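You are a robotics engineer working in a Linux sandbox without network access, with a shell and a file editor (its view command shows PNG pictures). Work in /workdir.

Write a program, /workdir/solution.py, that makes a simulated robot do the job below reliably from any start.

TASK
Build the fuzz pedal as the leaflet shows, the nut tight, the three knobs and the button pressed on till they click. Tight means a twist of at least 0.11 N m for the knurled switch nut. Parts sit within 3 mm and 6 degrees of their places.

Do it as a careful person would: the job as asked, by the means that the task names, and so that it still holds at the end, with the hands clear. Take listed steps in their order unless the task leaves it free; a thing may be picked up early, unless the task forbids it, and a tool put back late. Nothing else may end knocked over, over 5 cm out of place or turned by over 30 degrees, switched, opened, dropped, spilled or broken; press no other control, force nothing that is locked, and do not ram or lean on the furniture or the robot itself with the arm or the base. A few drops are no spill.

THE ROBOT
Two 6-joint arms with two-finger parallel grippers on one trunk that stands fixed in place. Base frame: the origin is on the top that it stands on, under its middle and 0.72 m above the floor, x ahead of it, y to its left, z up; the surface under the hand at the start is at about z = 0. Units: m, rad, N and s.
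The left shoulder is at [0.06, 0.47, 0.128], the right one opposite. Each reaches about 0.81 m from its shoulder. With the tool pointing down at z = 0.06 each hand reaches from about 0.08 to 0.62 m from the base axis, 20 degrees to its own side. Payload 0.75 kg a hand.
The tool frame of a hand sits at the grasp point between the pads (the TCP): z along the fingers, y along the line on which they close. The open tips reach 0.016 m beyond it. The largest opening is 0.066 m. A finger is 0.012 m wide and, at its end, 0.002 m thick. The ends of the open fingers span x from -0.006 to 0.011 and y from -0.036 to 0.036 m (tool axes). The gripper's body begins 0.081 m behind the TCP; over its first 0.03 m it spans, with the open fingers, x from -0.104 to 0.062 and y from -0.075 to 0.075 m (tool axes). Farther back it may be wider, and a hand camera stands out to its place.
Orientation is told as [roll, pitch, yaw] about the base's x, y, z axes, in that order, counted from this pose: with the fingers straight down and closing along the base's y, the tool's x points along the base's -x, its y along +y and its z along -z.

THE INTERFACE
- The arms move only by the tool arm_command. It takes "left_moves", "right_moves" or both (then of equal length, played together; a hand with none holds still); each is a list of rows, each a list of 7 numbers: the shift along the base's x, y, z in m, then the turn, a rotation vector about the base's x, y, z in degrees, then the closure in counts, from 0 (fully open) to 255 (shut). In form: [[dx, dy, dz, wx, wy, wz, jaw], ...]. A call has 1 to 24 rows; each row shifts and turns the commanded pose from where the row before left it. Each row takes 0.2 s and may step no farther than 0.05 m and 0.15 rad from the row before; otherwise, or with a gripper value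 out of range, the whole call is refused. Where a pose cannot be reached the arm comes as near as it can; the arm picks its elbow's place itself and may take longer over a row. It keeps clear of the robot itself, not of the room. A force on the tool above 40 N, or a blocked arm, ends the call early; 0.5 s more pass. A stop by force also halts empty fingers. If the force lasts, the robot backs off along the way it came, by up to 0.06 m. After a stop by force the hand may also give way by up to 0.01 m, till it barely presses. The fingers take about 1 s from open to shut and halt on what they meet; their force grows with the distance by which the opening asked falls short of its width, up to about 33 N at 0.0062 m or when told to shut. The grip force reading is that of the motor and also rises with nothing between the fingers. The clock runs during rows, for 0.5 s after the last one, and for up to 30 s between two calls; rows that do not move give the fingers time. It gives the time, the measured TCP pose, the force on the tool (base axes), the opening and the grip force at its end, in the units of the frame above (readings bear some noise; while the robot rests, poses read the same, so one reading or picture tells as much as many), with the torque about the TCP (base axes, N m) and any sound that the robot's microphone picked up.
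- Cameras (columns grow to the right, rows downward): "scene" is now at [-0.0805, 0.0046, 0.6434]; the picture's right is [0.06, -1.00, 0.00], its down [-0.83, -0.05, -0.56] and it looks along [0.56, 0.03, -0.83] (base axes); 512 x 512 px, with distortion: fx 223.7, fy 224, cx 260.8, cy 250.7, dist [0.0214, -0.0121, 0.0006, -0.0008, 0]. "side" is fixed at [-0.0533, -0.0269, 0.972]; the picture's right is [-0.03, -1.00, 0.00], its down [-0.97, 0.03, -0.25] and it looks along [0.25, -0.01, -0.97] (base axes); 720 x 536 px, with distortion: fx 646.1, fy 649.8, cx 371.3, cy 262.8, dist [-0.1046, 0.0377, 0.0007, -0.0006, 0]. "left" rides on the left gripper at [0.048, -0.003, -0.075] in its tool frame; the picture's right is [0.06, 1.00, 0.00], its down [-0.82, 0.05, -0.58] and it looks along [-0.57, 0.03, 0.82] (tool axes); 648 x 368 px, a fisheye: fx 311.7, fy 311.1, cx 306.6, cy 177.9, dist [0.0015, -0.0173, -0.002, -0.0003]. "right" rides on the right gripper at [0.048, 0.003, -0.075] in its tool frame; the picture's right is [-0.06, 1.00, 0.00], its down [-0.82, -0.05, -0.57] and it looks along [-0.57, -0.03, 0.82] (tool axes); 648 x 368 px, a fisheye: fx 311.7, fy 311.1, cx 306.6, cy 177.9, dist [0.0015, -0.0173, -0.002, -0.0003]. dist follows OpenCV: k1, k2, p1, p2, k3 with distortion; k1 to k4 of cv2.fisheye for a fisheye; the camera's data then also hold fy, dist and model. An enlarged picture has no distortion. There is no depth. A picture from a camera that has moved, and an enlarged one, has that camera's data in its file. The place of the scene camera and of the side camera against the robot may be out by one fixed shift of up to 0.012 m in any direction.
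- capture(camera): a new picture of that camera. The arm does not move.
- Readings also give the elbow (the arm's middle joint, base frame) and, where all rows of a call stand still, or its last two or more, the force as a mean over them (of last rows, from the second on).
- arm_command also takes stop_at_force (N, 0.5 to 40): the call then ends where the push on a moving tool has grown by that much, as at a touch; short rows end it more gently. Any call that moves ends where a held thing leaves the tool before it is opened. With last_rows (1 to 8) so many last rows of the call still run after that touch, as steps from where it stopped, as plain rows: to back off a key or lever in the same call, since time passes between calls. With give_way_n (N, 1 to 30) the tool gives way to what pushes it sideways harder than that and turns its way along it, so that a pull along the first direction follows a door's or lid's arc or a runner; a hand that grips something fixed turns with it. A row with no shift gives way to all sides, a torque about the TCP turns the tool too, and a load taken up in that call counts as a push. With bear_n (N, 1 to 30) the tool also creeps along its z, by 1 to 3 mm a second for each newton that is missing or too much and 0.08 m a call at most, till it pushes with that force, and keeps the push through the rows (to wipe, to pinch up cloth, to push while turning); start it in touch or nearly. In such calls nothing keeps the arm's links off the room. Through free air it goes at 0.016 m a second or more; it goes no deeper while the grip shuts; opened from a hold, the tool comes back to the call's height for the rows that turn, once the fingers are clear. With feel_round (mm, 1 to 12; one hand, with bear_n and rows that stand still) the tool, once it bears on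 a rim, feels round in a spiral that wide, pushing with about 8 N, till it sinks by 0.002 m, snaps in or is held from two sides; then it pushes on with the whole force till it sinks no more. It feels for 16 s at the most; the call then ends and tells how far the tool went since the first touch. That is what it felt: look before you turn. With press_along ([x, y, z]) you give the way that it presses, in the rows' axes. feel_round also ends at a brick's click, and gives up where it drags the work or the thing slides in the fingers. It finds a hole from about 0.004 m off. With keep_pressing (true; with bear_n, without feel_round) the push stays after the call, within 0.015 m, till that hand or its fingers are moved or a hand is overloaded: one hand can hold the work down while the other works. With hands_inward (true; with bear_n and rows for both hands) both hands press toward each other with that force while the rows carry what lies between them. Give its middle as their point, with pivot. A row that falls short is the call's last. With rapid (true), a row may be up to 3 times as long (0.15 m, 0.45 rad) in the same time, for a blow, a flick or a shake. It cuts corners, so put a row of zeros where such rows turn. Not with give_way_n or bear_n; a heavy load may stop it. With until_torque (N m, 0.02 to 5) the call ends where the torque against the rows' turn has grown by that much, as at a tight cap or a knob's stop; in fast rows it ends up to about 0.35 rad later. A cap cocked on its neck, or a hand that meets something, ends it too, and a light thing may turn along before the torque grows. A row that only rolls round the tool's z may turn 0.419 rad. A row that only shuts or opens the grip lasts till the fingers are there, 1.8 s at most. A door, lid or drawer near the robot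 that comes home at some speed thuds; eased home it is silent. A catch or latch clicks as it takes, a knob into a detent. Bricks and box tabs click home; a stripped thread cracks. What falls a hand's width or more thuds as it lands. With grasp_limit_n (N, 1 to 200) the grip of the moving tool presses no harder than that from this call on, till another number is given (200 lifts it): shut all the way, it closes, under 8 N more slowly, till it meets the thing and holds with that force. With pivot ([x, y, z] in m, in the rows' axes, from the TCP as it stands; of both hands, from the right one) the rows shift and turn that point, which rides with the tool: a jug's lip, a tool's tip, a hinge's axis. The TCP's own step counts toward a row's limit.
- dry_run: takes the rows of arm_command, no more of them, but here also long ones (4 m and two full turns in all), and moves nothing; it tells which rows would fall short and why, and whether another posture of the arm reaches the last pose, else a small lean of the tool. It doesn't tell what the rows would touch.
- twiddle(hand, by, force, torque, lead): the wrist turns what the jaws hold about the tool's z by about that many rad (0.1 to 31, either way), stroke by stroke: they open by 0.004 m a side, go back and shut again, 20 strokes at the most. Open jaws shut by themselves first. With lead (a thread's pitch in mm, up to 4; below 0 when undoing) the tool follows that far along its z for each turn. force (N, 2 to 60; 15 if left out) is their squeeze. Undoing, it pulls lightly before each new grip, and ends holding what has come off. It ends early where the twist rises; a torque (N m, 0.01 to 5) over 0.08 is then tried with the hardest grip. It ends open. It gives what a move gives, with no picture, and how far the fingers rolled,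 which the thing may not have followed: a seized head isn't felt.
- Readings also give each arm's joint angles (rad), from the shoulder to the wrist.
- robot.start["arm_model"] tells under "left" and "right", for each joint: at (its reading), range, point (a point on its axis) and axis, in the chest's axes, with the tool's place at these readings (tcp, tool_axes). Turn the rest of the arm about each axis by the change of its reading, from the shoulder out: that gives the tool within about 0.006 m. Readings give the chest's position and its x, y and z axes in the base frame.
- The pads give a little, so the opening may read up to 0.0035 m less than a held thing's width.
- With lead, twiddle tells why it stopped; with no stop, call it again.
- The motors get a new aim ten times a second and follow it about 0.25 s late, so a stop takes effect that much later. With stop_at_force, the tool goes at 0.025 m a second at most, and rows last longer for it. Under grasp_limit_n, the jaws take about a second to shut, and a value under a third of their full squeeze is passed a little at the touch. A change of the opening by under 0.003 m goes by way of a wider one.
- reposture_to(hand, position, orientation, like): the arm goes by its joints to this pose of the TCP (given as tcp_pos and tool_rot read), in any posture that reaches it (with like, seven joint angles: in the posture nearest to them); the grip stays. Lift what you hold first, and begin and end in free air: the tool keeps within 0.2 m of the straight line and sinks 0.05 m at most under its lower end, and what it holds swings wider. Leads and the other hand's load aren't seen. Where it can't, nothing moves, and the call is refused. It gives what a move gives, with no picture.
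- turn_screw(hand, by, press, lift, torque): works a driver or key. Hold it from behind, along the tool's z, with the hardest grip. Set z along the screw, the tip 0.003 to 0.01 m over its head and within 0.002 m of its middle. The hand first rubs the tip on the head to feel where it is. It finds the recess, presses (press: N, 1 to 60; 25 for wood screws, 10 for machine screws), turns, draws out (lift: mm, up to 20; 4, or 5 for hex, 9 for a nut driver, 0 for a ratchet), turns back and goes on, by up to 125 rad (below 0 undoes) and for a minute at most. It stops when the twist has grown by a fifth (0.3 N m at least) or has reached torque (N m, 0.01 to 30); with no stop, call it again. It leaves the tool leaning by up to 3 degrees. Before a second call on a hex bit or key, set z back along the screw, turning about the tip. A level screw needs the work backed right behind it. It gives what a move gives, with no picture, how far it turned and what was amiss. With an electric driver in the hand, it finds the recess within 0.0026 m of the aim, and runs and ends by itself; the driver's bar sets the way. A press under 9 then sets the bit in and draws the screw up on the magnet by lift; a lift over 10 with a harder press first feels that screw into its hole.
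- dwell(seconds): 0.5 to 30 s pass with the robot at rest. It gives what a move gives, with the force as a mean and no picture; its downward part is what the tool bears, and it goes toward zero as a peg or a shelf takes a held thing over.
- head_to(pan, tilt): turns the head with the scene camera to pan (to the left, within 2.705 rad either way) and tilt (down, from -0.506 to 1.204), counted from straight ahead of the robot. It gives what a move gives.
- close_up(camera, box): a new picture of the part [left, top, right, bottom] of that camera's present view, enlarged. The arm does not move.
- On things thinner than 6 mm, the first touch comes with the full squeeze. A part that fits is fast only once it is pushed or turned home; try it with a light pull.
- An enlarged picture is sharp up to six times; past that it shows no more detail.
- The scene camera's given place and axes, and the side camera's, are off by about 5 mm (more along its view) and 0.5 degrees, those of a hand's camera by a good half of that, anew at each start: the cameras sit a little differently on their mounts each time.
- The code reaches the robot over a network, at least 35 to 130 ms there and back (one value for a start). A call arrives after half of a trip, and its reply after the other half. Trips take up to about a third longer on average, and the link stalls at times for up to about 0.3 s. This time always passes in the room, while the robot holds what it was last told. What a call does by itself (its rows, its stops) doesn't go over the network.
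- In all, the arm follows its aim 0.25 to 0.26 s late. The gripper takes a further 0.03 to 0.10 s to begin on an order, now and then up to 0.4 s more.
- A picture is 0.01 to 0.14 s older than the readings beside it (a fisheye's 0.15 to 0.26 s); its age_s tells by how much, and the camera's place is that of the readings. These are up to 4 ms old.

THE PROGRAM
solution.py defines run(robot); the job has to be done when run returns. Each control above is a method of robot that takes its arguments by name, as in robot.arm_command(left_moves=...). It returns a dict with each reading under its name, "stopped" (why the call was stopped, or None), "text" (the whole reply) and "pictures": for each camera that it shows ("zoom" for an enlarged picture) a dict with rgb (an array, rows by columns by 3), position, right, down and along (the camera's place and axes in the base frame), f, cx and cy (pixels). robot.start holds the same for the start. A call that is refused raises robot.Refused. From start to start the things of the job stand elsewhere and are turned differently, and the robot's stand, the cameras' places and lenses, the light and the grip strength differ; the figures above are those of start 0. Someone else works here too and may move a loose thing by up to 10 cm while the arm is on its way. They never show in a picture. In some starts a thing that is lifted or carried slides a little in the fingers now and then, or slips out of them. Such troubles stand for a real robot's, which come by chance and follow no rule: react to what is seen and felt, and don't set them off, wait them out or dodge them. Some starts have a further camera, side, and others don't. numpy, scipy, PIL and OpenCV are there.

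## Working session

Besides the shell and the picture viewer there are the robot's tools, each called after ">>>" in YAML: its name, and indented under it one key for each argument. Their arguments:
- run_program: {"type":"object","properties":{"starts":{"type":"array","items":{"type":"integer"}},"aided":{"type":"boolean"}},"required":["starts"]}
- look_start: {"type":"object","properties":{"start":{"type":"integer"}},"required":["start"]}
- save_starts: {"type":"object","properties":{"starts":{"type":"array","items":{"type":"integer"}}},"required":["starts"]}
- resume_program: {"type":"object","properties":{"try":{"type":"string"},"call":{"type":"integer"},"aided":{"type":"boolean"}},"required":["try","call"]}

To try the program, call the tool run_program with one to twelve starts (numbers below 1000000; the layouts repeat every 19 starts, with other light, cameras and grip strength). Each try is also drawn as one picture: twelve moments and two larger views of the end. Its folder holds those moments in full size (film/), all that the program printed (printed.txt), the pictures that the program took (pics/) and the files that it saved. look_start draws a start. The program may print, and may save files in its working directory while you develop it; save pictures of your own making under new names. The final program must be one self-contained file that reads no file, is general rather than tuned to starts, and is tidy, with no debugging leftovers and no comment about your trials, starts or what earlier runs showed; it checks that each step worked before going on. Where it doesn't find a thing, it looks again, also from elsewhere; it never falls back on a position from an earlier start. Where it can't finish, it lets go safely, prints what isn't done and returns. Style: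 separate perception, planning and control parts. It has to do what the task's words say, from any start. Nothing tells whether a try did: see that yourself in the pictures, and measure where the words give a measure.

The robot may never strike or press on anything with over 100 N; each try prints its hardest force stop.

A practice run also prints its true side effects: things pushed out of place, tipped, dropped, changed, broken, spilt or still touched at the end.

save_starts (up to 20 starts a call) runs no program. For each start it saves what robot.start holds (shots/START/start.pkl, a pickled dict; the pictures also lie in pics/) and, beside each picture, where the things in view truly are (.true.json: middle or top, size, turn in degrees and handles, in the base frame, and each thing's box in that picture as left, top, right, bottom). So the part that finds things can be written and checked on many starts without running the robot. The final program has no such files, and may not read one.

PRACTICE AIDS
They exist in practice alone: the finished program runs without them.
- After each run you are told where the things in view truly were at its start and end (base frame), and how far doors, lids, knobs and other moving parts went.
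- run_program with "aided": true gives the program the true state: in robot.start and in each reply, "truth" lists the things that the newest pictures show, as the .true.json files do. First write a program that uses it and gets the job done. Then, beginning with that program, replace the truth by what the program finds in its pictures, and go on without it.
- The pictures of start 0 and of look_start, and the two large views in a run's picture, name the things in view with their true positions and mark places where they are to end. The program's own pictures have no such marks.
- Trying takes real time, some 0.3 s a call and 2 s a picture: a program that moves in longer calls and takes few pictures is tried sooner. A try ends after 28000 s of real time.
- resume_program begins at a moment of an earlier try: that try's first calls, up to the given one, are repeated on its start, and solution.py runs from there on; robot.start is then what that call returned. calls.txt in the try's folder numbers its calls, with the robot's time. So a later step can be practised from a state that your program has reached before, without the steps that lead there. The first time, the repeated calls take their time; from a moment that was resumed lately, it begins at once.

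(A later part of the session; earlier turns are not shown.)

```bash
cd /workdir; cat src/00_head.py src/10_geometry.py src/20_shape.py src/25_parts.py
```

```text
"""Assemble the fuzz pedal: battery, circuit board, shell, washer, nut, three knobs, button.

The file has four parts: geometry helpers, perception (part models, edge fitting, the search of
the table, the estimate of where everything truly is), planning (kinematics, clearance, choice
of grasps) and control (arm servo, picking, fitting, the job itself).
Poses are 4x4 matrices; lengths are in metres unless a name or docstring says millimetres.
"""
import copy
import functools
import itertools
from dataclasses import dataclass, field

import cv2
import numpy as np
from scipy.linalg import block_diag
from scipy.spatial import ConvexHull
from scipy.spatial.transform import Rotation

MM = 1e-3
DEG = np.pi / 180
EX, EY, EZ = np.eye(3)
HANDS = ("left", "right")


# ======================================================================================
# Geometry
# ======================================================================================

def rot(vector):
    return cv2.Rodrigues(np.asarray(vector, float))[0]


def rotvec(matrix):
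    return cv2.Rodrigues(np.array(matrix, float))[0][:, 0]


def pose(position=(0, 0, 0), rotation=np.eye(3)):
    out = np.eye(4)
    out[:3, :3], out[:3, 3] = rotation, position
    return out


def inverse(frame):
    return pose(-frame[:3, :3].T @ frame[:3, 3], frame[:3, :3].T)


def apply(frame, points):
    return np.asarray(points, float) @ frame[:3, :3].T + frame[:3, 3]


def nudged(frame, step):
    """The frame shifted by step[:3] and turned by step[3:], both in its own axes."""
    return frame @ pose(step[:3], rot(step[3:]))


def offset(frame, other):
    """The step that `nudged` needs to bring `frame` to `other`."""
    between = inverse(frame) @ other
    return np.r_[between[:3, 3], rotvec(between[:3, :3])]


def shifted(frame, shift):
    """The frame moved along the outer axes."""
    return pose(frame[:3, 3] + shift, frame[:3, :3])


def spun(frame, turns):
    """The frame turned about its own z by each of these angles (degrees)."""
    return [frame @ pose(rotation=rot(turn * DEG * EZ)) for turn in turns]


def blend(first, second, share):
    turn = rotvec(second[:3, :3] @ first[:3, :3].T)
    return pose(first[:3, 3] + share * (second[:3, 3] - first[:3, 3]), rot(share * turn) @ first[:3, :3])


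def skew(v):
    return np.array([[0, -v[2], v[1]], [v[2], 0, -v[0]], [-v[1], v[0], 0]])


def unit(vector):
    vector = np.asarray(vector, float)
    return vector / np.maximum(np.linalg.norm(vector, axis=-1, keepdims=True), 1e-12)


def wrap(angle):
    return (angle + np.pi) % (2 * np.pi) - np.pi


def yaw_of(frame):
    return np.arctan2(frame[1, 0] - frame[0, 1], frame[0, 0] + frame[1, 1])


def tilt_of(frame):
    return np.arccos(np.clip(frame[2, 2], -1, 1))


def spread(shift, turn):
    """Covariance of a step with these standard deviations (a number or three for each)."""
    return np.diag(np.r_[np.broadcast_to(shift, 3), np.broadcast_to(turn, 3)] ** 2)


def carried_over(between):
    """Matrix that turns a small step of a frame into the step of `frame @ between`."""
    back = between[:3, :3].T
    return np.block([[back, -back @ skew(between[:3, 3])], [np.zeros((3, 3)), back]])


# ======================================================================================
# Perception: models of the parts
# ======================================================================================

class Shape:
    """Edges and solids of a part, given in millimetres in the part's own frame.

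    An edge between two faces counts fully where it is an outline, and by its `crease` factor
    where both faces are in sight, since faces of one colour may differ little.
    """

    def __init__(self, spacing):
        self.spacing = spacing
        self.samples = np.zeros((0, 14))    # point, tangent, two face normals, weight, crease factor
        self.hulls, self.cones, self.outlined = [], [], []
        self.pieces = []                    # for each solid, points that span it

    def _add(self, points, tangents, faces, weight, crease):
        if weight > 0:
            vectors = [np.broadcast_to(v, points.shape) for v in (points * MM, tangents, *faces)]
            self.samples = np.vstack([self.samples, np.c_[np.hstack(vectors), np.tile((weight, crease), (len(points), 1))]])

    def _shares(self, length):
        count = max(2, int(round(length / self.spacing)))
        return (np.arange(count) + 0.5) / count

    def line(self, start, end, faces=(EZ, -EZ), weight=1.0, crease=1.0):
        start, way = np.array(start, float), np.subtract(end, start)
        self._add(start + self._shares(np.linalg.norm(way))[:, None] * way, unit(way), faces, weight, crease)

    def rectangle(self, x, y, z, weight=1.0, crease=1.0, face=None):
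        """A printed rectangle or, with `face`, the rim of a box's top or bottom."""
        corners = [(x[0], y[0], z), (x[1], y[0], z), (x[1], y[1], z), (x[0], y[1], z)]
        for k, side in enumerate((-EX, -EY, EX, EY)):
            self.line(corners[k], corners[k - 1], (EZ, EZ) if face is None else (face, side), weight, crease)

    def ring(self, x, y, z, radius, weight=1.0, crease=1.0, faces=(EZ, EZ), slope=0.0):
        """A printed ring or a hole or, with one face only, the rim of a round solid."""
        angles = 2 * np.pi * self._shares(max(2 * np.pi * radius, 12 * self.spacing))
        out = np.c_[np.cos(angles), np.sin(angles), 0 * angles]
        self._add((x, y, z) + radius * out, np.cross(EZ, out), (*faces, out - slope * EZ)[:2], weight, crease)

    def bore(self, radius):
        """A hole in the middle of the underside."""
        self.ring(0, 0, 0, radius, faces=(-EZ, -EZ))

    def hull(self, corners):
        """A convex solid that hides things but adds no edges."""
        corners = np.array(corners, float) * MM
        self.hulls.append(np.unique(ConvexHull(corners).equations.round(7), axis=0))
        self.pieces.append(corners)

    def box(self, x, y, z, top=1.0, side=1.0, foot=1.0, crease=0.4):
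        self.hull(list(itertools.product(x, y, z)))
        self.rectangle(x, y, z[1], top, crease, EZ)
        self.rectangle(x, y, z[0], foot, crease, -EZ)
        for i, j in itertools.product((0, 1), repeat=2):
            self.line((x[i], y[j], z[0]), (x[i], y[j], z[1]), ((2 * i - 1) * EX, (2 * j - 1) * EY), side, crease)

    def cone(self, x, y, z, radius, top=1.0, side=1.0, foot=1.0, crease=0.4):
        """An upright cylinder or, with two radii, the stump of a cone."""
        radius = np.broadcast_to(radius, 2)
        solid = np.array([x, y, z[0], z[1], radius[0], radius[1]]) * MM
        slope = (radius[1] - radius[0]) / (z[1] - z[0])
        self.cones.append(solid)
        self.pieces.append(np.array([(x + r * np.cos(angle), y + r * np.sin(angle), h)
                                     for r, h in zip(radius, z) for angle in np.arange(12) * np.pi / 6]) * MM)
        self.ring(x, y, z[0], radius[0], foot, crease, [-EZ], slope)
        self.ring(x, y, z[1], radius[1], top, crease, [EZ], slope)
        if side > 0:
            self.outlined.append((solid, self._shares(z[1] - z[0]), side))

    def edges(self, eye):
        """Points, tangents and weights of all edges, with the round solids' outlines for this eye."""
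        sight = eye - self.samples[:, :3]
        facing = sum((sight * self.samples[:, k:k + 3]).sum(1) > 0 for k in (6, 9))
        weights = [self.samples[:, 12] * np.where(facing == 2, self.samples[:, 13], facing)]
        points, tangents = [self.samples[:, :3]], [self.samples[:, 3:6]]
        for (x, y, z0, z1, r0, r1), shares, weight in self.outlined:
            slope, away = (r1 - r0) / (z1 - z0), np.hypot(eye[0] - x, eye[1] - y)
            cosine = (r0 + slope * (eye[2] - z0)) / max(away, 1e-9)
            if abs(cosine) < 0.95:
                for sign in (-1, 1):
                    angle = np.arctan2(eye[1] - y, eye[0] - x) + sign * np.arccos(cosine)
                    out = np.array([np.cos(angle), np.sin(angle), 0])
                    way = (r1 - r0) * out + (z1 - z0) * EZ
                    points.append(np.array([x, y, z0]) + r0 * out + shares[:, None] * way)
                    tangents.append(np.tile(unit(way), (len(shares), 1)))
                    weights.append(np.full(len(shares), weight))
        return np.vstack(points), np.vstack(tangents), np.concatenate(weights)

    def hides(self, points, eye, margin):
        """Which points the solids, grown by the margin, hide from the eye."""
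        rays = eye - points
        rays = np.where(np.abs(rays) < 1e-9, 1e-9, rays)
        hidden = np.zeros(len(points), bool)
        for planes in self.hulls:
            rate = rays @ planes[:, :3].T
            crossing = (margin - planes[:, 3] - points @ planes[:, :3].T) / np.where(rate == 0, 1e-12, rate)
            hidden |= np.where(rate < 0, crossing, 0).max(1) < np.where(rate >= 0, crossing, 1).min(1).clip(max=1)
        flat = (rays[:, :2] ** 2).sum(1)
        for x, y, z0, z1, r0, r1 in self.cones:
            near, far = (z0 - margin - points[:, 2]) / rays[:, 2], (z1 + margin - points[:, 2]) / rays[:, 2]
            enter, leave = np.maximum(np.minimum(near, far), 0), np.minimum(np.maximum(near, far), 1)
            start = points[:, :2] - (x, y)
            closest = np.clip(-(start * rays[:, :2]).sum(1) / flat, enter, leave)
            for at in (closest, enter, leave):
                radius = r0 + (r1 - r0) * (points[:, 2] + at * rays[:, 2] - z0) / (z1 - z0) + margin
                hidden |= (enter < leave) & (np.linalg.norm(start + at[:, None] * rays[:, :2], axis=1) < radius)
        return hidden

    def distance(self, points):
        """How far each point lies outside the solids; near a corner the figure is a little low."""
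        gaps = [(points @ planes[:, :3].T + planes[:, 3]).max(1) for planes in self.hulls]
        for x, y, z0, z1, r0, r1 in self.cones:
            aside = np.hypot(points[:, 0] - x, points[:, 1] - y) - max(r0, r1)
            gaps.append(np.maximum(aside, np.maximum(z0 - points[:, 2], points[:, 2] - z1)))
        return np.min(gaps, 0)

    def bounds(self):
        points = np.vstack(self.pieces)
        return points.min(0), points.max(0)

    def corners(self):
        return np.array(list(itertools.product(*zip(*self.bounds()))))

    def middle(self):
        return np.mean(self.bounds(), 0)


# Part frames have their origin in the middle of the underside, with z up. The base's switch is at
# its -y end; the battery's terminals face its +x; a knob's pointer lies along its +y.
SWITCH = (0, -39)
SHAFTS = {"red": (-16, 40), "cream": (16, 40), "blue": (0, 16)}


def base_shape():
    shape = Shape(2.0)
    shape.box((-28.6, 28.6), (-55.6, 55.6), (0, 3.9), side=0, foot=0.4)
    for y in (-25, 5):
        shape.box((-19.9, 19.9), (y - 0.72, y + 0.72), (3.9, 7.7), crease=0)
    for sign in (-1, 1):
        shape.box((sign * 25.7 - 0.72, sign * 25.7 + 0.72), (-17.9, -2.1), (3.9, 7.7), crease=0)
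        shape.cone(sign * 19, 14, (3.9, 9.9), 3.9)
        shape.cone(sign * 19, 14, (9.9, 16), 2, top=0, foot=0)
        shape.cone(sign * 19, 14, (16, 20), (2, 0.7), top=0, foot=0)
    shape.box((-19.9, 19.9), (44.3, 49.2), (3.9, 9.9), top=0.6, side=0.6, foot=0.6)
    shape.box((-8.8, 8.8), (SWITCH[1] - 8.8, SWITCH[1] + 8.8), (3.9, 30), crease=0.2)
    return switch_shape(shape)


def switch_shape(shape):
    """Adds the switch's threaded bush and its plunger."""
    shape.cone(*SWITCH, (30, 43.5), 5.8, top=0.5, foot=0)
    shape.cone(*SWITCH, (43.5, 55.2), 4, foot=0, crease=0)
    shape.cone(*SWITCH, (55.2, 58), (4, 1.5), top=0, side=0.5, foot=0)
    return shape


def battery_shape():
    shape = Shape(1.3)
    shape.box((-22.8, 22.8), (-12.62, 12.62), (0.35, 16.6), crease=0.1)
    shape.rectangle((9.4, 21.3), (-11.2, 11.2), 17.3)
    return shape


def board_shape():
    shape = Shape(1.3)
    shape.box((-24.4, 24.4), (-21.9, 21.9), (0.1, 1.5), side=0, crease=0.1)
    for sign in (-1, 1):
        shape.ring(sign * 19, -16, 1.5, 2.58)
    for x, y in SHAFTS.values():
        shape.cone(x, y - 30, (1.5, 20.05), 7.8, crease=0.2)
        shape.cone(x, y - 30, (20.05, 31.7), 3, top=0.7, foot=0.5, crease=0)
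        shape.cone(x, y - 30, (31.7, 33.8), (3, 1.05), top=0.5, side=0.5, foot=0, crease=0)
    return shape


def shell_shape():
    shape = Shape(2.0)
    shape.box((-29, 29), (-56, 56), (0, 29), crease=0.6)
    shape.ring(*SWITCH, 29, 6.53)
    for x, y in SHAFTS.values():
        shape.ring(x, y, 29, 3.97)
    return shape


def ring_shape(outer, inner, height):
    shape = Shape(0.8)
    shape.cone(0, 0, (0, height), outer, crease=0.7)
    shape.ring(0, 0, height, inner)
    shape.bore(inner)
    return shape


def button_shape():
    shape = Shape(0.8)
    shape.cone(0, 0, (0, 10.8), 12)
    shape.ring(0, 0, 8, 12, weight=0.2, faces=[-EZ])
    shape.bore(4.3)
    return shape


def knob_shape(pointer=True):
    shape = Shape(0.8)
    shape.cone(0, 0, (0, 14.4), 8.45, crease=0.2)
    shape.cone(0, 0, (14.4, 16), (8.45, 7), foot=0, crease=0.2)
    shape.ring(0, 0, 10.1, 8.45, weight=0.2, faces=[-EZ])
    shape.bore(3.3)
    if pointer:
        shape.rectangle((-0.82, 0.82), (0, 7), 16.2, weight=2)
    return shape


FULL_OPENING = 66.0                     # mm
PADS = np.array([2.4, 0, 11]) * MM      # the middle of the pads in the tool frame


@functools.lru_cache(maxsize=64)
def finger_shape(opening):
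    """Both fingers in the tool frame, at an opening in millimetres, as the hand's camera sees them."""
    shape = Shape(1.0)
    for sign in (-1, 1):
        inner, outer = sign * opening / 2, sign * (opening / 2 + 1.46)
        shape.line((7.45, inner, 16), (-2.65, inner, 16), weight=3)
        shape.line((7.45, inner, 16), (7.45, outer, 16), weight=3)
        shape.line((-2.65, inner, 16), (-13.15, inner + sign * 2.91, -14))
        shape.line((7.45, outer, 16), (14.4, outer + sign * 10.44, -14))
        shape.hull([(2.4 + x * half, y, z) for x in (-1, 1) for half, y, z in (
            (4.8, inner + sign * 0.3, 15.7), (4.8, outer - sign * 0.3, 15.7),
            (25, inner + sign * 6.2, -44), (17, outer + sign * 20, -44))])
    return shape


def tray_shape(length, width):
    shape = Shape(4.0)
    shape.box((-length / 2, length / 2), (-width / 2, width / 2), (0, 8), side=0, foot=0.5)
    return shape


def solid(x, y, z):
    shape = Shape(10.0)
    shape.hull(list(itertools.product(x, y, z)))
    return shape


def pillar(*steps):
    """Upright cylinders on one axis, each given as (radius, foot, top)."""
    shape = Shape(3.0)
    for radius, foot, top in steps:
        shape.cone(0, 0, (foot, top), radius)
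    return shape


def microphone_shape():
    shape = pillar((23, 225, 280), (21, 280, 340), (26, 340, 356), (5, 356, 400))
    for height in (238, 252, 266):
        shape.ring(0, 0, height, 23, faces=[-EZ])
    return shape


def leaflet_shape():
    """The row of leaflets; the origin lies on their front foot line, and they lean back along x."""
    shape = Shape(10.0)
    shape.hull([(x, y, z) for y in (-900, 900) for x, z in ((0, 0), (200, 0), (200, 270), (95, 270))])
    return shape


@dataclass
class Grip:
    centre: tuple               # where the middle of the pads goes (mm)
    width: float                # of the part between the pads (mm)
    turns: tuple = tuple(range(0, 360, 15))     # of the closing line from the part's y (degrees)
    cost: float = 0.0           # how much less good it is than the best grip


@dataclass
class Part:
    label: str
    shape: Shape
    grips: list
    seat: tuple = (0, 0, 0)     # its place on the base (mm)
    entry: float = 0.0          # how far above its seat it first meets what guides it (mm)
    round: bool = False         # whether every turn about its axis looks and fits the same
    drop: float = 0.0           # how far above its seat it is let go (mm)


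def knob_part(colour):
    return Part(colour + " knob", knob_shape(), [Grip((0, 0, 9.5), 17)], (*SHAFTS[colour], 34), 10)


PARTS = {
    "base": Part("base", base_shape(), [Grip((*SWITCH, 21), 17.6, (0, 180))]),
    "battery": Part("battery", battery_shape(), [Grip((1, 0, 12), 48, (90, 270))], (-1, -10, 4), 4),
    "board": Part("circuit board", board_shape(), [Grip((0, 10, 13), 47.6, (90, 270))], (0, 30, 10), 10),
    "shell": Part("shell", shell_shape(), [Grip((0, 0, 19), 58, (90, 270))], (0, 0, 4), 27),
    "washer": Part("washer", ring_shape(10.45, 6.5, 2.5), [Grip((0, 0, 2), 21), Grip((0, 0, 4.2), 21, cost=2)],
                   (*SWITCH, 33), 25, True, 12),
    "nut": Part("nut", ring_shape(10.5, 6.4, 8), [Grip((0, 0, 6.5), 21)], (*SWITCH, 35.5), 22.5, True, 9.5),
    "red": knob_part("red"),
    "cream": knob_part("cream"),
    "blue": knob_part("blue"),
    "button": Part("button", button_shape(), [Grip((0, 0, 7), 24)], (*SWITCH, 50), 8, True),
}
RINGS = ("washer", "nut")
CLICKING = (*SHAFTS, "button")
PLAIN_KNOB = knob_shape(pointer=False)


def plain_shape(name):
    """A part's shape without what would tell how a knob is turned."""
    return PLAIN_KNOB if name in SHAFTS else PARTS[name].shape


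def seat_of(name):
    return pose(np.array(PARTS[name].seat) * MM)


def resting(name, roll):
    """A part's pose on a level floor, with its middle over the origin, rolled over by so many degrees."""
    shape = PARTS[name].shape
    frame = pose(rotation=rot(roll * DEG * (EY if name == "shell" else EX)))
    return shifted(frame, -np.r_[apply(frame, shape.middle())[:2], apply(frame, shape.corners())[:, 2].min()])
```

```bash
cd /workdir; cat src/30_fit.py src/35_belief.py
```

```text
# ======================================================================================
# Perception: fitting a model's edges to a picture
# ======================================================================================

class View:
    """An enlarged (pinhole) picture with its brightness and colour gradients at several scales."""

    CHANNELS = np.array([[0.33, 0.45, 0.22], [0.9, -0.9, 0.0], [0.35, 0.35, -0.7]], np.float32)

    def __init__(self, picture):
        self.rgb = picture["rgb"]
        self.f, self.centre = float(picture["f"]), np.array([picture["cx"], picture["cy"]], float)
        self.size = np.array(self.rgb.shape[1::-1])
        self.frame = camera_frame(picture)
        self._levels = {}

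    def project(self, points):
        return self.centre + self.f * points[:, :2] / np.maximum(points[:, 2:], 1e-4)

    def ray(self, pixels):
        pixels = np.atleast_2d(pixels)
        return np.c_[(pixels - self.centre) / self.f, np.ones(len(pixels))]

    def level(self, level):
        """Gradients along x and y and the local brightness of the picture halved `level` times."""
        if level not in self._levels:
            image = cv2.transform(self.rgb.astype(np.float32), self.CHANNELS)
            for _ in range(level):
                image = cv2.pyrDown(image)
            image = cv2.GaussianBlur(image, (0, 0), 0.7)
            slopes = [cv2.Sobel(image, cv2.CV_32F, dx, 1 - dx, scale=0.125) for dx in (1, 0)]
            self._levels[level] = (*slopes, cv2.GaussianBlur(image[..., 0], (0, 0), 2.0) + 12)
        return self._levels[level]

    def oriented(self, level):
        """Edge strength for each of eight directions of the edge's normal, slightly widened."""
        if ("oriented", level) not in self._levels:
            gx, gy, light = self.level(level)
            xx, yy, xy = (gx * gx).sum(2), (gy * gy).sum(2), (gx * gy).sum(2)
            maps = []
            for angle in np.arange(8) * np.pi / 8:
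                cos, sin = np.float32(np.cos(angle)), np.float32(np.sin(angle))
                across = cos * cos * xx + 2 * cos * sin * xy + sin * sin * yy
                power = np.maximum(across - 3 * (xx + yy - across), 0) / light ** 2
                strength = power / (power + np.float32(0.045 ** 2))
                maps.append(cv2.GaussianBlur(strength, (0, 0), 0.8) - 0.6 * cv2.blur(strength, (9, 9)))
            self._levels["oriented", level] = maps
        return self._levels["oriented", level]


def camera_frame(picture):
    left, _, right = np.linalg.svd(np.array([picture["right"], picture["down"], picture["along"]], float).T)
    return pose(picture["position"], left @ right)


def visible_edges(view, shape, seen, blockers):
    """Pixels, normals, weights and pose derivatives of the edges in sight.

    `seen` is the part's pose in the camera frame; `blockers` lists (shape, pose in the camera
    frame, margin) of whatever may stand in front of it.
    """
    eye = inverse(seen)[:3, 3]
    points, tangents, weights = shape.edges(eye)
    in_camera = apply(seen, points)
    pixels = view.project(in_camera)
    keep = (weights > 0) & (in_camera[:, 2] > 0.02) & np.all((pixels > 4) & (pixels < view.size - 5), 1)
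    keep[keep] = ~shape.hides(points[keep], eye, -0.12 * MM)
    for other, frame, margin in blockers:
        back = inverse(frame)
        keep[keep] = ~other.hides(apply(back, in_camera[keep]), back[:3, 3], margin)
    points, in_camera, pixels = points[keep], in_camera[keep], pixels[keep]
    along = (view.project(in_camera + 1e-4 * tangents[keep] @ seen[:3, :3].T) - pixels) * in_camera[:, 2:] / view.f / 1e-4
    normals = unit(np.c_[-along[:, 1], along[:, 0]])
    depth = in_camera[:, 2:]
    by_shift = view.f / depth * np.c_[normals, -(normals * in_camera[:, :2]).sum(1) / depth[:, 0]] @ seen[:3, :3]
    weights = weights[keep] * np.clip(np.linalg.norm(along, axis=1), 0, 1)
    return pixels, normals, weights, np.c_[by_shift, np.cross(points, by_shift)]


def edge_peaks(view, level, pixels, normals, reach):
    """Offsets (in full-size pixels) and strengths of the edges found along each normal."""
    scale = 2 ** level
    steps = np.arange(-reach - 1, reach + 2, dtype=np.float32)
    tangents = np.c_[normals[:, 1], -normals[:, 0]]
    grid = (pixels[:, None, None] / scale + steps[None, :, None, None] * normals[:, None, None]
            + np.array([-2.0, 0, 2.0])[None, None, :, None] * tangents[:, None, None])
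    grid = grid.reshape(len(pixels), -1, 2).astype(np.float32)
    gx, gy, light = (cv2.remap(image, grid, None, cv2.INTER_LINEAR, borderMode=cv2.BORDER_REPLICATE)
                     .reshape(len(pixels), len(steps), 3, -1).mean(2) for image in view.level(level))
    nx, ny = normals[:, 0, None, None], normals[:, 1, None, None]
    across, along = ((gx * nx + gy * ny) ** 2).sum(2), ((gx * ny - gy * nx) ** 2).sum(2)
    size = np.sqrt(across)
    before, here, after = size[:, :-2], size[:, 1:-1], size[:, 2:]
    around = np.minimum(np.roll(size, 3, 1), np.roll(size, -3, 1))[:, 1:-1]
    power = np.maximum((here - 0.7 * np.minimum(around, here)) ** 2 - 4 * along[:, 1:-1], 0)
    strength = ((here >= before) & (here > after)) * np.sqrt(power) / light[:, 1:-1, 0]
    offsets = steps[1:-1] + np.clip(0.5 * (before - after) / np.minimum(before - 2 * here + after, -1e-6), -0.5, 0.5)
    return offsets * scale, strength


@dataclass
class Fit:
    seen: np.ndarray            # the part's pose in the camera frame
    information: np.ndarray     # what the picture alone says about a step of that pose
    score: float                # share of the expected edges that were found
    support: float              # weight of the edges found


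def match_edges(offsets, strength, predicted, width):
    """Where each sample's edge most likely lies, how sure that is, and how well it is met."""
    near = np.exp(-0.5 * ((offsets - predicted[:, None]) / width) ** 2)
    power = strength ** 2
    votes = near * power / (power + 0.08 ** 2)
    total = votes.sum(1) + 1e-9
    return (votes * offsets).sum(1) / total, total / (total + 0.1), (near * power / (power + 0.03 ** 2)).max(1)


def refine(view, shape, seen, prior, covariance, blockers=(), levels=(2, 1, 0, 0)):
    """Pull the pose onto the picture's edges, from coarse to fine, held near the prior pose."""
    stiffness = np.linalg.inv(covariance)
    fit = Fit(seen, np.zeros((6, 6)), 0.0, 0.0)
    for level in levels:
        pixels, normals, weights, slopes = visible_edges(view, shape, fit.seen, blockers)
        if len(pixels) < 12:
            return Fit(fit.seen, np.zeros((6, 6)), 0.0, 0.0)
        offsets, strength = edge_peaks(view, level, pixels, normals, 7)
        error, step = offset(prior, fit.seen), np.zeros(6)
        noise = np.hypot(0.5 * 2 ** level, 0.06 * MM * view.f / np.linalg.norm(fit.seen[:3, 3]))
        worth = weights * min(1.0, 40 / weights.sum()) / noise ** 2
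        for width in np.array([2.6, 2.6, 1.9, 1.9, 1.4, 1.4, 1.1, 1.1]) * 2 ** level:
            target, sure, _ = match_edges(offsets, strength, slopes @ step, width)
            information = slopes.T @ (slopes * (sure * worth)[:, None])
            step = np.linalg.solve(information + stiffness, slopes.T @ (sure * worth * target) - stiffness @ error)
        found = match_edges(offsets, strength, slopes @ step, 1.3 * 2 ** level)[2] @ weights
        fit = Fit(nudged(fit.seen, step), information, found / weights.sum(), found)
    return fit


def slide(view, shape, seen, radius, level, blockers=()):
    """The best shift of the model across the picture within `radius` pixels: (score, shifted pose)."""
    pixels, normals, weights, _ = visible_edges(view, shape, seen, blockers)
    if len(pixels) < 12:
        return -1.0, seen
    every = max(1, len(pixels) // 140)
    pixels, normals, weights = pixels[::every], normals[::every], weights[::every]
    scale = 2 ** level
    reach = int(np.ceil(radius / scale))
    maps = view.oriented(level)
    height, width = maps[0].shape
    bins = np.round(np.arctan2(normals[:, 1], normals[:, 0]) / (np.pi / 8)).astype(int) % 8
    total = np.zeros((2 * reach + 1, 2 * reach + 1), np.float32)
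    for (u, v), direction, weight in zip(np.round(pixels / scale).astype(int) - reach, bins, weights.astype(np.float32)):
        u0, v0, u1, v1 = max(u, 0), max(v, 0), min(u + 2 * reach + 1, width), min(v + 2 * reach + 1, height)
        total[v0 - v:v1 - v, u0 - u:u1 - u] += weight * maps[direction][v0:v1, u0:u1]
    row, column = np.unravel_index(np.argmax(total), total.shape)
    middle = pixels.mean(0)
    old, new = unit(view.ray([middle, middle + scale * np.array([column - reach, row - reach])]))
    return total[row, column] / (weights.sum() + 3), pose(rotation=rot(np.cross(old, new))) @ seen


def guesses(view, shape, prior, covariance, blockers, level):
    """Poses round the prior that differ in the model's size and turn, spaced to suit the level."""
    _, normals, weights, slopes = visible_edges(view, shape, prior, blockers)
    if len(weights) < 12:
        return [prior]
    root = np.linalg.cholesky(covariance)
    scale = np.sqrt(weights / weights.sum())[:, None]
    moves = scale * slopes @ root
    moves -= scale * normals @ np.linalg.lstsq(scale * normals, moves, rcond=None)[0]
    _, sizes, ways = np.linalg.svd(moves, full_matrices=False)
    spacing = 1.5 * 2 ** level
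    while np.prod(2 * (counts := np.floor(2.5 * sizes / spacing + 0.3).astype(int)) + 1) > 80:
        spacing *= 1.15
    steps = [np.array(index) * spacing / np.maximum(sizes, 1e-6)
             for index in itertools.product(*(range(-n, n + 1) for n in counts))]
    return [nudged(prior, root @ ways.T @ step) for step in steps if step @ step < 12]


def level_for(shape, per_metre):
    """How often a picture may be halved for a search while the part stays recognisable."""
    return int(np.clip(np.log2(np.ptp(shape.corners(), axis=0).max() * per_metre / 45), 0, 2))


def locate(view, shape, priors, covariance, blockers=(), keep=3):
    """Search the picture round each prior pose and return the fit that explains it best."""
    middle = shape.middle()
    per_metre = view.f / max(np.linalg.norm(apply(priors[0], middle)), 0.03)
    to_middle = carried_over(pose(middle))[:3]
    across = priors[0][:3, :3] @ to_middle
    across -= np.outer(unit(apply(priors[0], middle)), unit(apply(priors[0], middle)) @ across)
    radius = 3 * np.sqrt(np.linalg.eigvalsh(across @ covariance @ across.T)[-1]) * per_metre + 8
    level = level_for(shape, per_metre)
    tried = [(*slide(view, shape, guess, radius, level, blockers), prior)
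             for prior in priors for guess in guesses(view, shape, prior, covariance, blockers, level)]
    tried.sort(key=lambda entry: -entry[0])
    levels = (*range(level, 0, -1), 0, 0)
    stiffness = np.linalg.inv(covariance)
    fits = []
    for _, start, prior in tried[:keep]:
        fit = refine(view, shape, start, prior, covariance, blockers, (level, *levels))
        error = offset(prior, fit.seen)
        fits.append((fit.support / (fit.support / max(fit.score, 1e-6) + 8) - 0.002 * error @ stiffness @ error, fit))
    return max(fits, key=lambda entry: entry[0])[1]


def best_of(view, shape, candidates, reach, covariance, blockers=()):
    """The best fit among many candidate poses, each of which may lie `reach` off across the picture."""
    per_metre = view.f / np.linalg.norm(candidates[0][:3, 3])
    slid = [slide(view, shape, seen, reach * per_metre, level_for(shape, per_metre), blockers) for seen in candidates]
    slid.sort(key=lambda entry: -entry[0])
    return max((locate(view, shape, [seen], covariance, blockers, keep=2) for _, seen in slid[:6]), key=lambda fit: fit.score)


def colours_at(view, seen, points):
    """The picture's colours at points of a part's frame, given as an array of rows by columns by 3."""
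    pixels = view.project(apply(seen, points.reshape(-1, 3))).reshape(*points.shape[:2], 2).astype(np.float32)
    return cv2.remap(view.rgb.astype(np.float32), pixels, None, cv2.INTER_LINEAR, borderMode=cv2.BORDER_REPLICATE)


def pointer_turn(view, seen):
    """By how much a knob's pointer is turned from the y of the fitted pose, and how clearly it shows."""
    turns, radii = np.arange(180) * 2 * DEG, np.linspace(2.5, 6, 8) * MM
    points = np.dstack([-np.outer(radii, np.sin(turns)), np.outer(radii, np.cos(turns)), np.full((8, 180), 16.1 * MM)])
    light = np.log(colours_at(view, seen, points) + 10)
    beside = np.roll(light, 15, 1), np.roll(light, -15, 1)
    stripe = np.median(np.minimum(*(np.linalg.norm(light - side, axis=2) for side in beside)), 0)
    stripe = np.convolve(np.tile(stripe, 3), np.ones(7) / 7, "same")[180:360]
    near = np.abs(wrap(turns - turns[np.argmax(stripe)])) < 25 * DEG
    return np.angle((stripe[near] ** 2 * np.exp(1j * turns[near])).sum()), stripe.max() - stripe[~near].max()


# ======================================================================================
# Perception: one joint estimate of where hands, cameras and things truly are
# ======================================================================================

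class Belief:
    """A Kalman filter over a tree of frames whose root, None, is the robot's base frame.

    A hand hangs on its arm's read joint angles plus two unknown errors for each joint: a lasting
    bias, and a play that changes whenever the joint turns.
    """

    BIAS = np.array([15, 20, 20, 40, 40, 40]) * 1e-3
    PLAY = np.array([1.2, 1.5, 2.0, 4.0, 4.0, 4.0]) * 1e-3

    def __init__(self):
        self.parent, self.local, self.block = {}, {}, {}
        self.shapes, self.chains, self.angles = {}, {}, {}
        self.covariance = np.zeros((0, 0))

    def add_arm(self, hand, chain, angles):
        self.chains[hand], self.angles[hand] = chain, angles
        self.place(hand + " bias", None, np.zeros(6), np.diag(self.BIAS ** 2))
        self.place(hand + " play", None, np.zeros(6), np.diag(self.PLAY ** 2))
        self.place(hand, None, pose(), spread(0.5 * MM, 0.15 * DEG))

    def place(self, name, parent, local, covariance):
        """Set a frame anew, forgetting what was known of it."""
        if name not in self.block:
            self.block[name] = slice(len(self.covariance), len(self.covariance) + 6)
            self.covariance = block_diag(self.covariance, covariance)
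        block = self.block[name]
        self.covariance[block, :] = self.covariance[:, block] = 0
        self.covariance[block, block] = covariance
        self.parent[name], self.local[name] = parent, local

    def loosen(self, name, covariance):
        self.covariance[self.block[name], self.block[name]] += covariance

    def attach(self, name, parent):
        """Let a frame ride on another one from now on."""
        local, slopes = self._between(parent, name)
        change = np.eye(len(self.covariance))
        change[self.block[name]] = slopes
        self.covariance = change @ self.covariance @ change.T
        self.parent[name], self.local[name] = parent, local

    def restate(self, name, change):
        """Replace a frame by one that is fixed to it, as when a part turns out to lie the other way round."""
        block, slopes = self.block[name], carried_over(change)
        self.local[name] = self.local[name] @ change
        self.covariance[block, :] = slopes @ self.covariance[block, :]
        self.covariance[:, block] = self.covariance[:, block] @ slopes.T

    def riders(self, name):
        """The things that ride on a frame."""
        return [other for other in self.shapes if self.parent[other] == name]

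    def arm_moved(self, hand, angles):
        kept = np.exp(-np.abs(angles - self.angles[hand]) / 0.04 - 0.02)
        block = self.block[hand + " play"]
        self.covariance[block, :] *= kept[:, None]
        self.covariance[:, block] *= kept
        self.covariance[block, block] += np.diag((1 - kept ** 2) * self.PLAY ** 2)
        self.local[hand + " play"] *= kept
        self.angles[hand] = angles

    def true_chain(self, hand):
        """The arm's kinematics from read joint angles to where the fingers truly are."""
        chain = copy.copy(self.chains[hand])
        chain.zero = chain.zero - self.local[hand + " bias"] - self.local[hand + " play"]
        chain.tool = chain.tool @ self.local[hand]
        return chain

    def _frame(self, name):
        slopes = np.zeros((6, len(self.covariance)))
        if name is None:
            return pose(), slopes
        if name in self.chains:
            frame, by_joint = self.true_chain(name).jacobian(self.angles[name])
            slopes[:, self.block[name + " bias"]] = slopes[:, self.block[name + " play"]] = by_joint
        else:
            above, slopes = self._frame(self.parent[name])
            frame, slopes = above @ self.local[name], carried_over(self.local[name]) @ slopes
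        slopes[:, self.block[name]] += np.eye(6)
        return frame, slopes

    def _between(self, outer, name):
        (first, first_slopes), (second, second_slopes) = self._frame(outer), self._frame(name)
        between = inverse(first) @ second
        return between, second_slopes - carried_over(between) @ first_slopes

    def pose(self, name, outer=None):
        return self._between(outer, name)[0]

    def doubt(self, name, outer=None):
        slopes = self._between(outer, name)[1]
        return slopes @ self.covariance @ slopes.T

    def observe(self, name, outer, measured, information):
        """Take in a measurement of one frame's pose in another; it may leave directions open."""
        start, change = dict(self.local), np.zeros(len(self.covariance))
        for _ in range(3):
            between, slopes = self._between(outer, name)
            reach = self.covariance @ slopes.T
            gain = reach @ np.linalg.solve(np.eye(6) + information @ slopes @ reach, information)
            change = gain @ (offset(between, measured) + slopes @ change)
            for key, block in self.block.items():
                self.local[key] = start[key] + change[block] if start[key].ndim == 1 else nudged(start[key], change[block])
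        self.covariance -= gain @ reach.T
        self.covariance = (self.covariance + self.covariance.T) / 2
```

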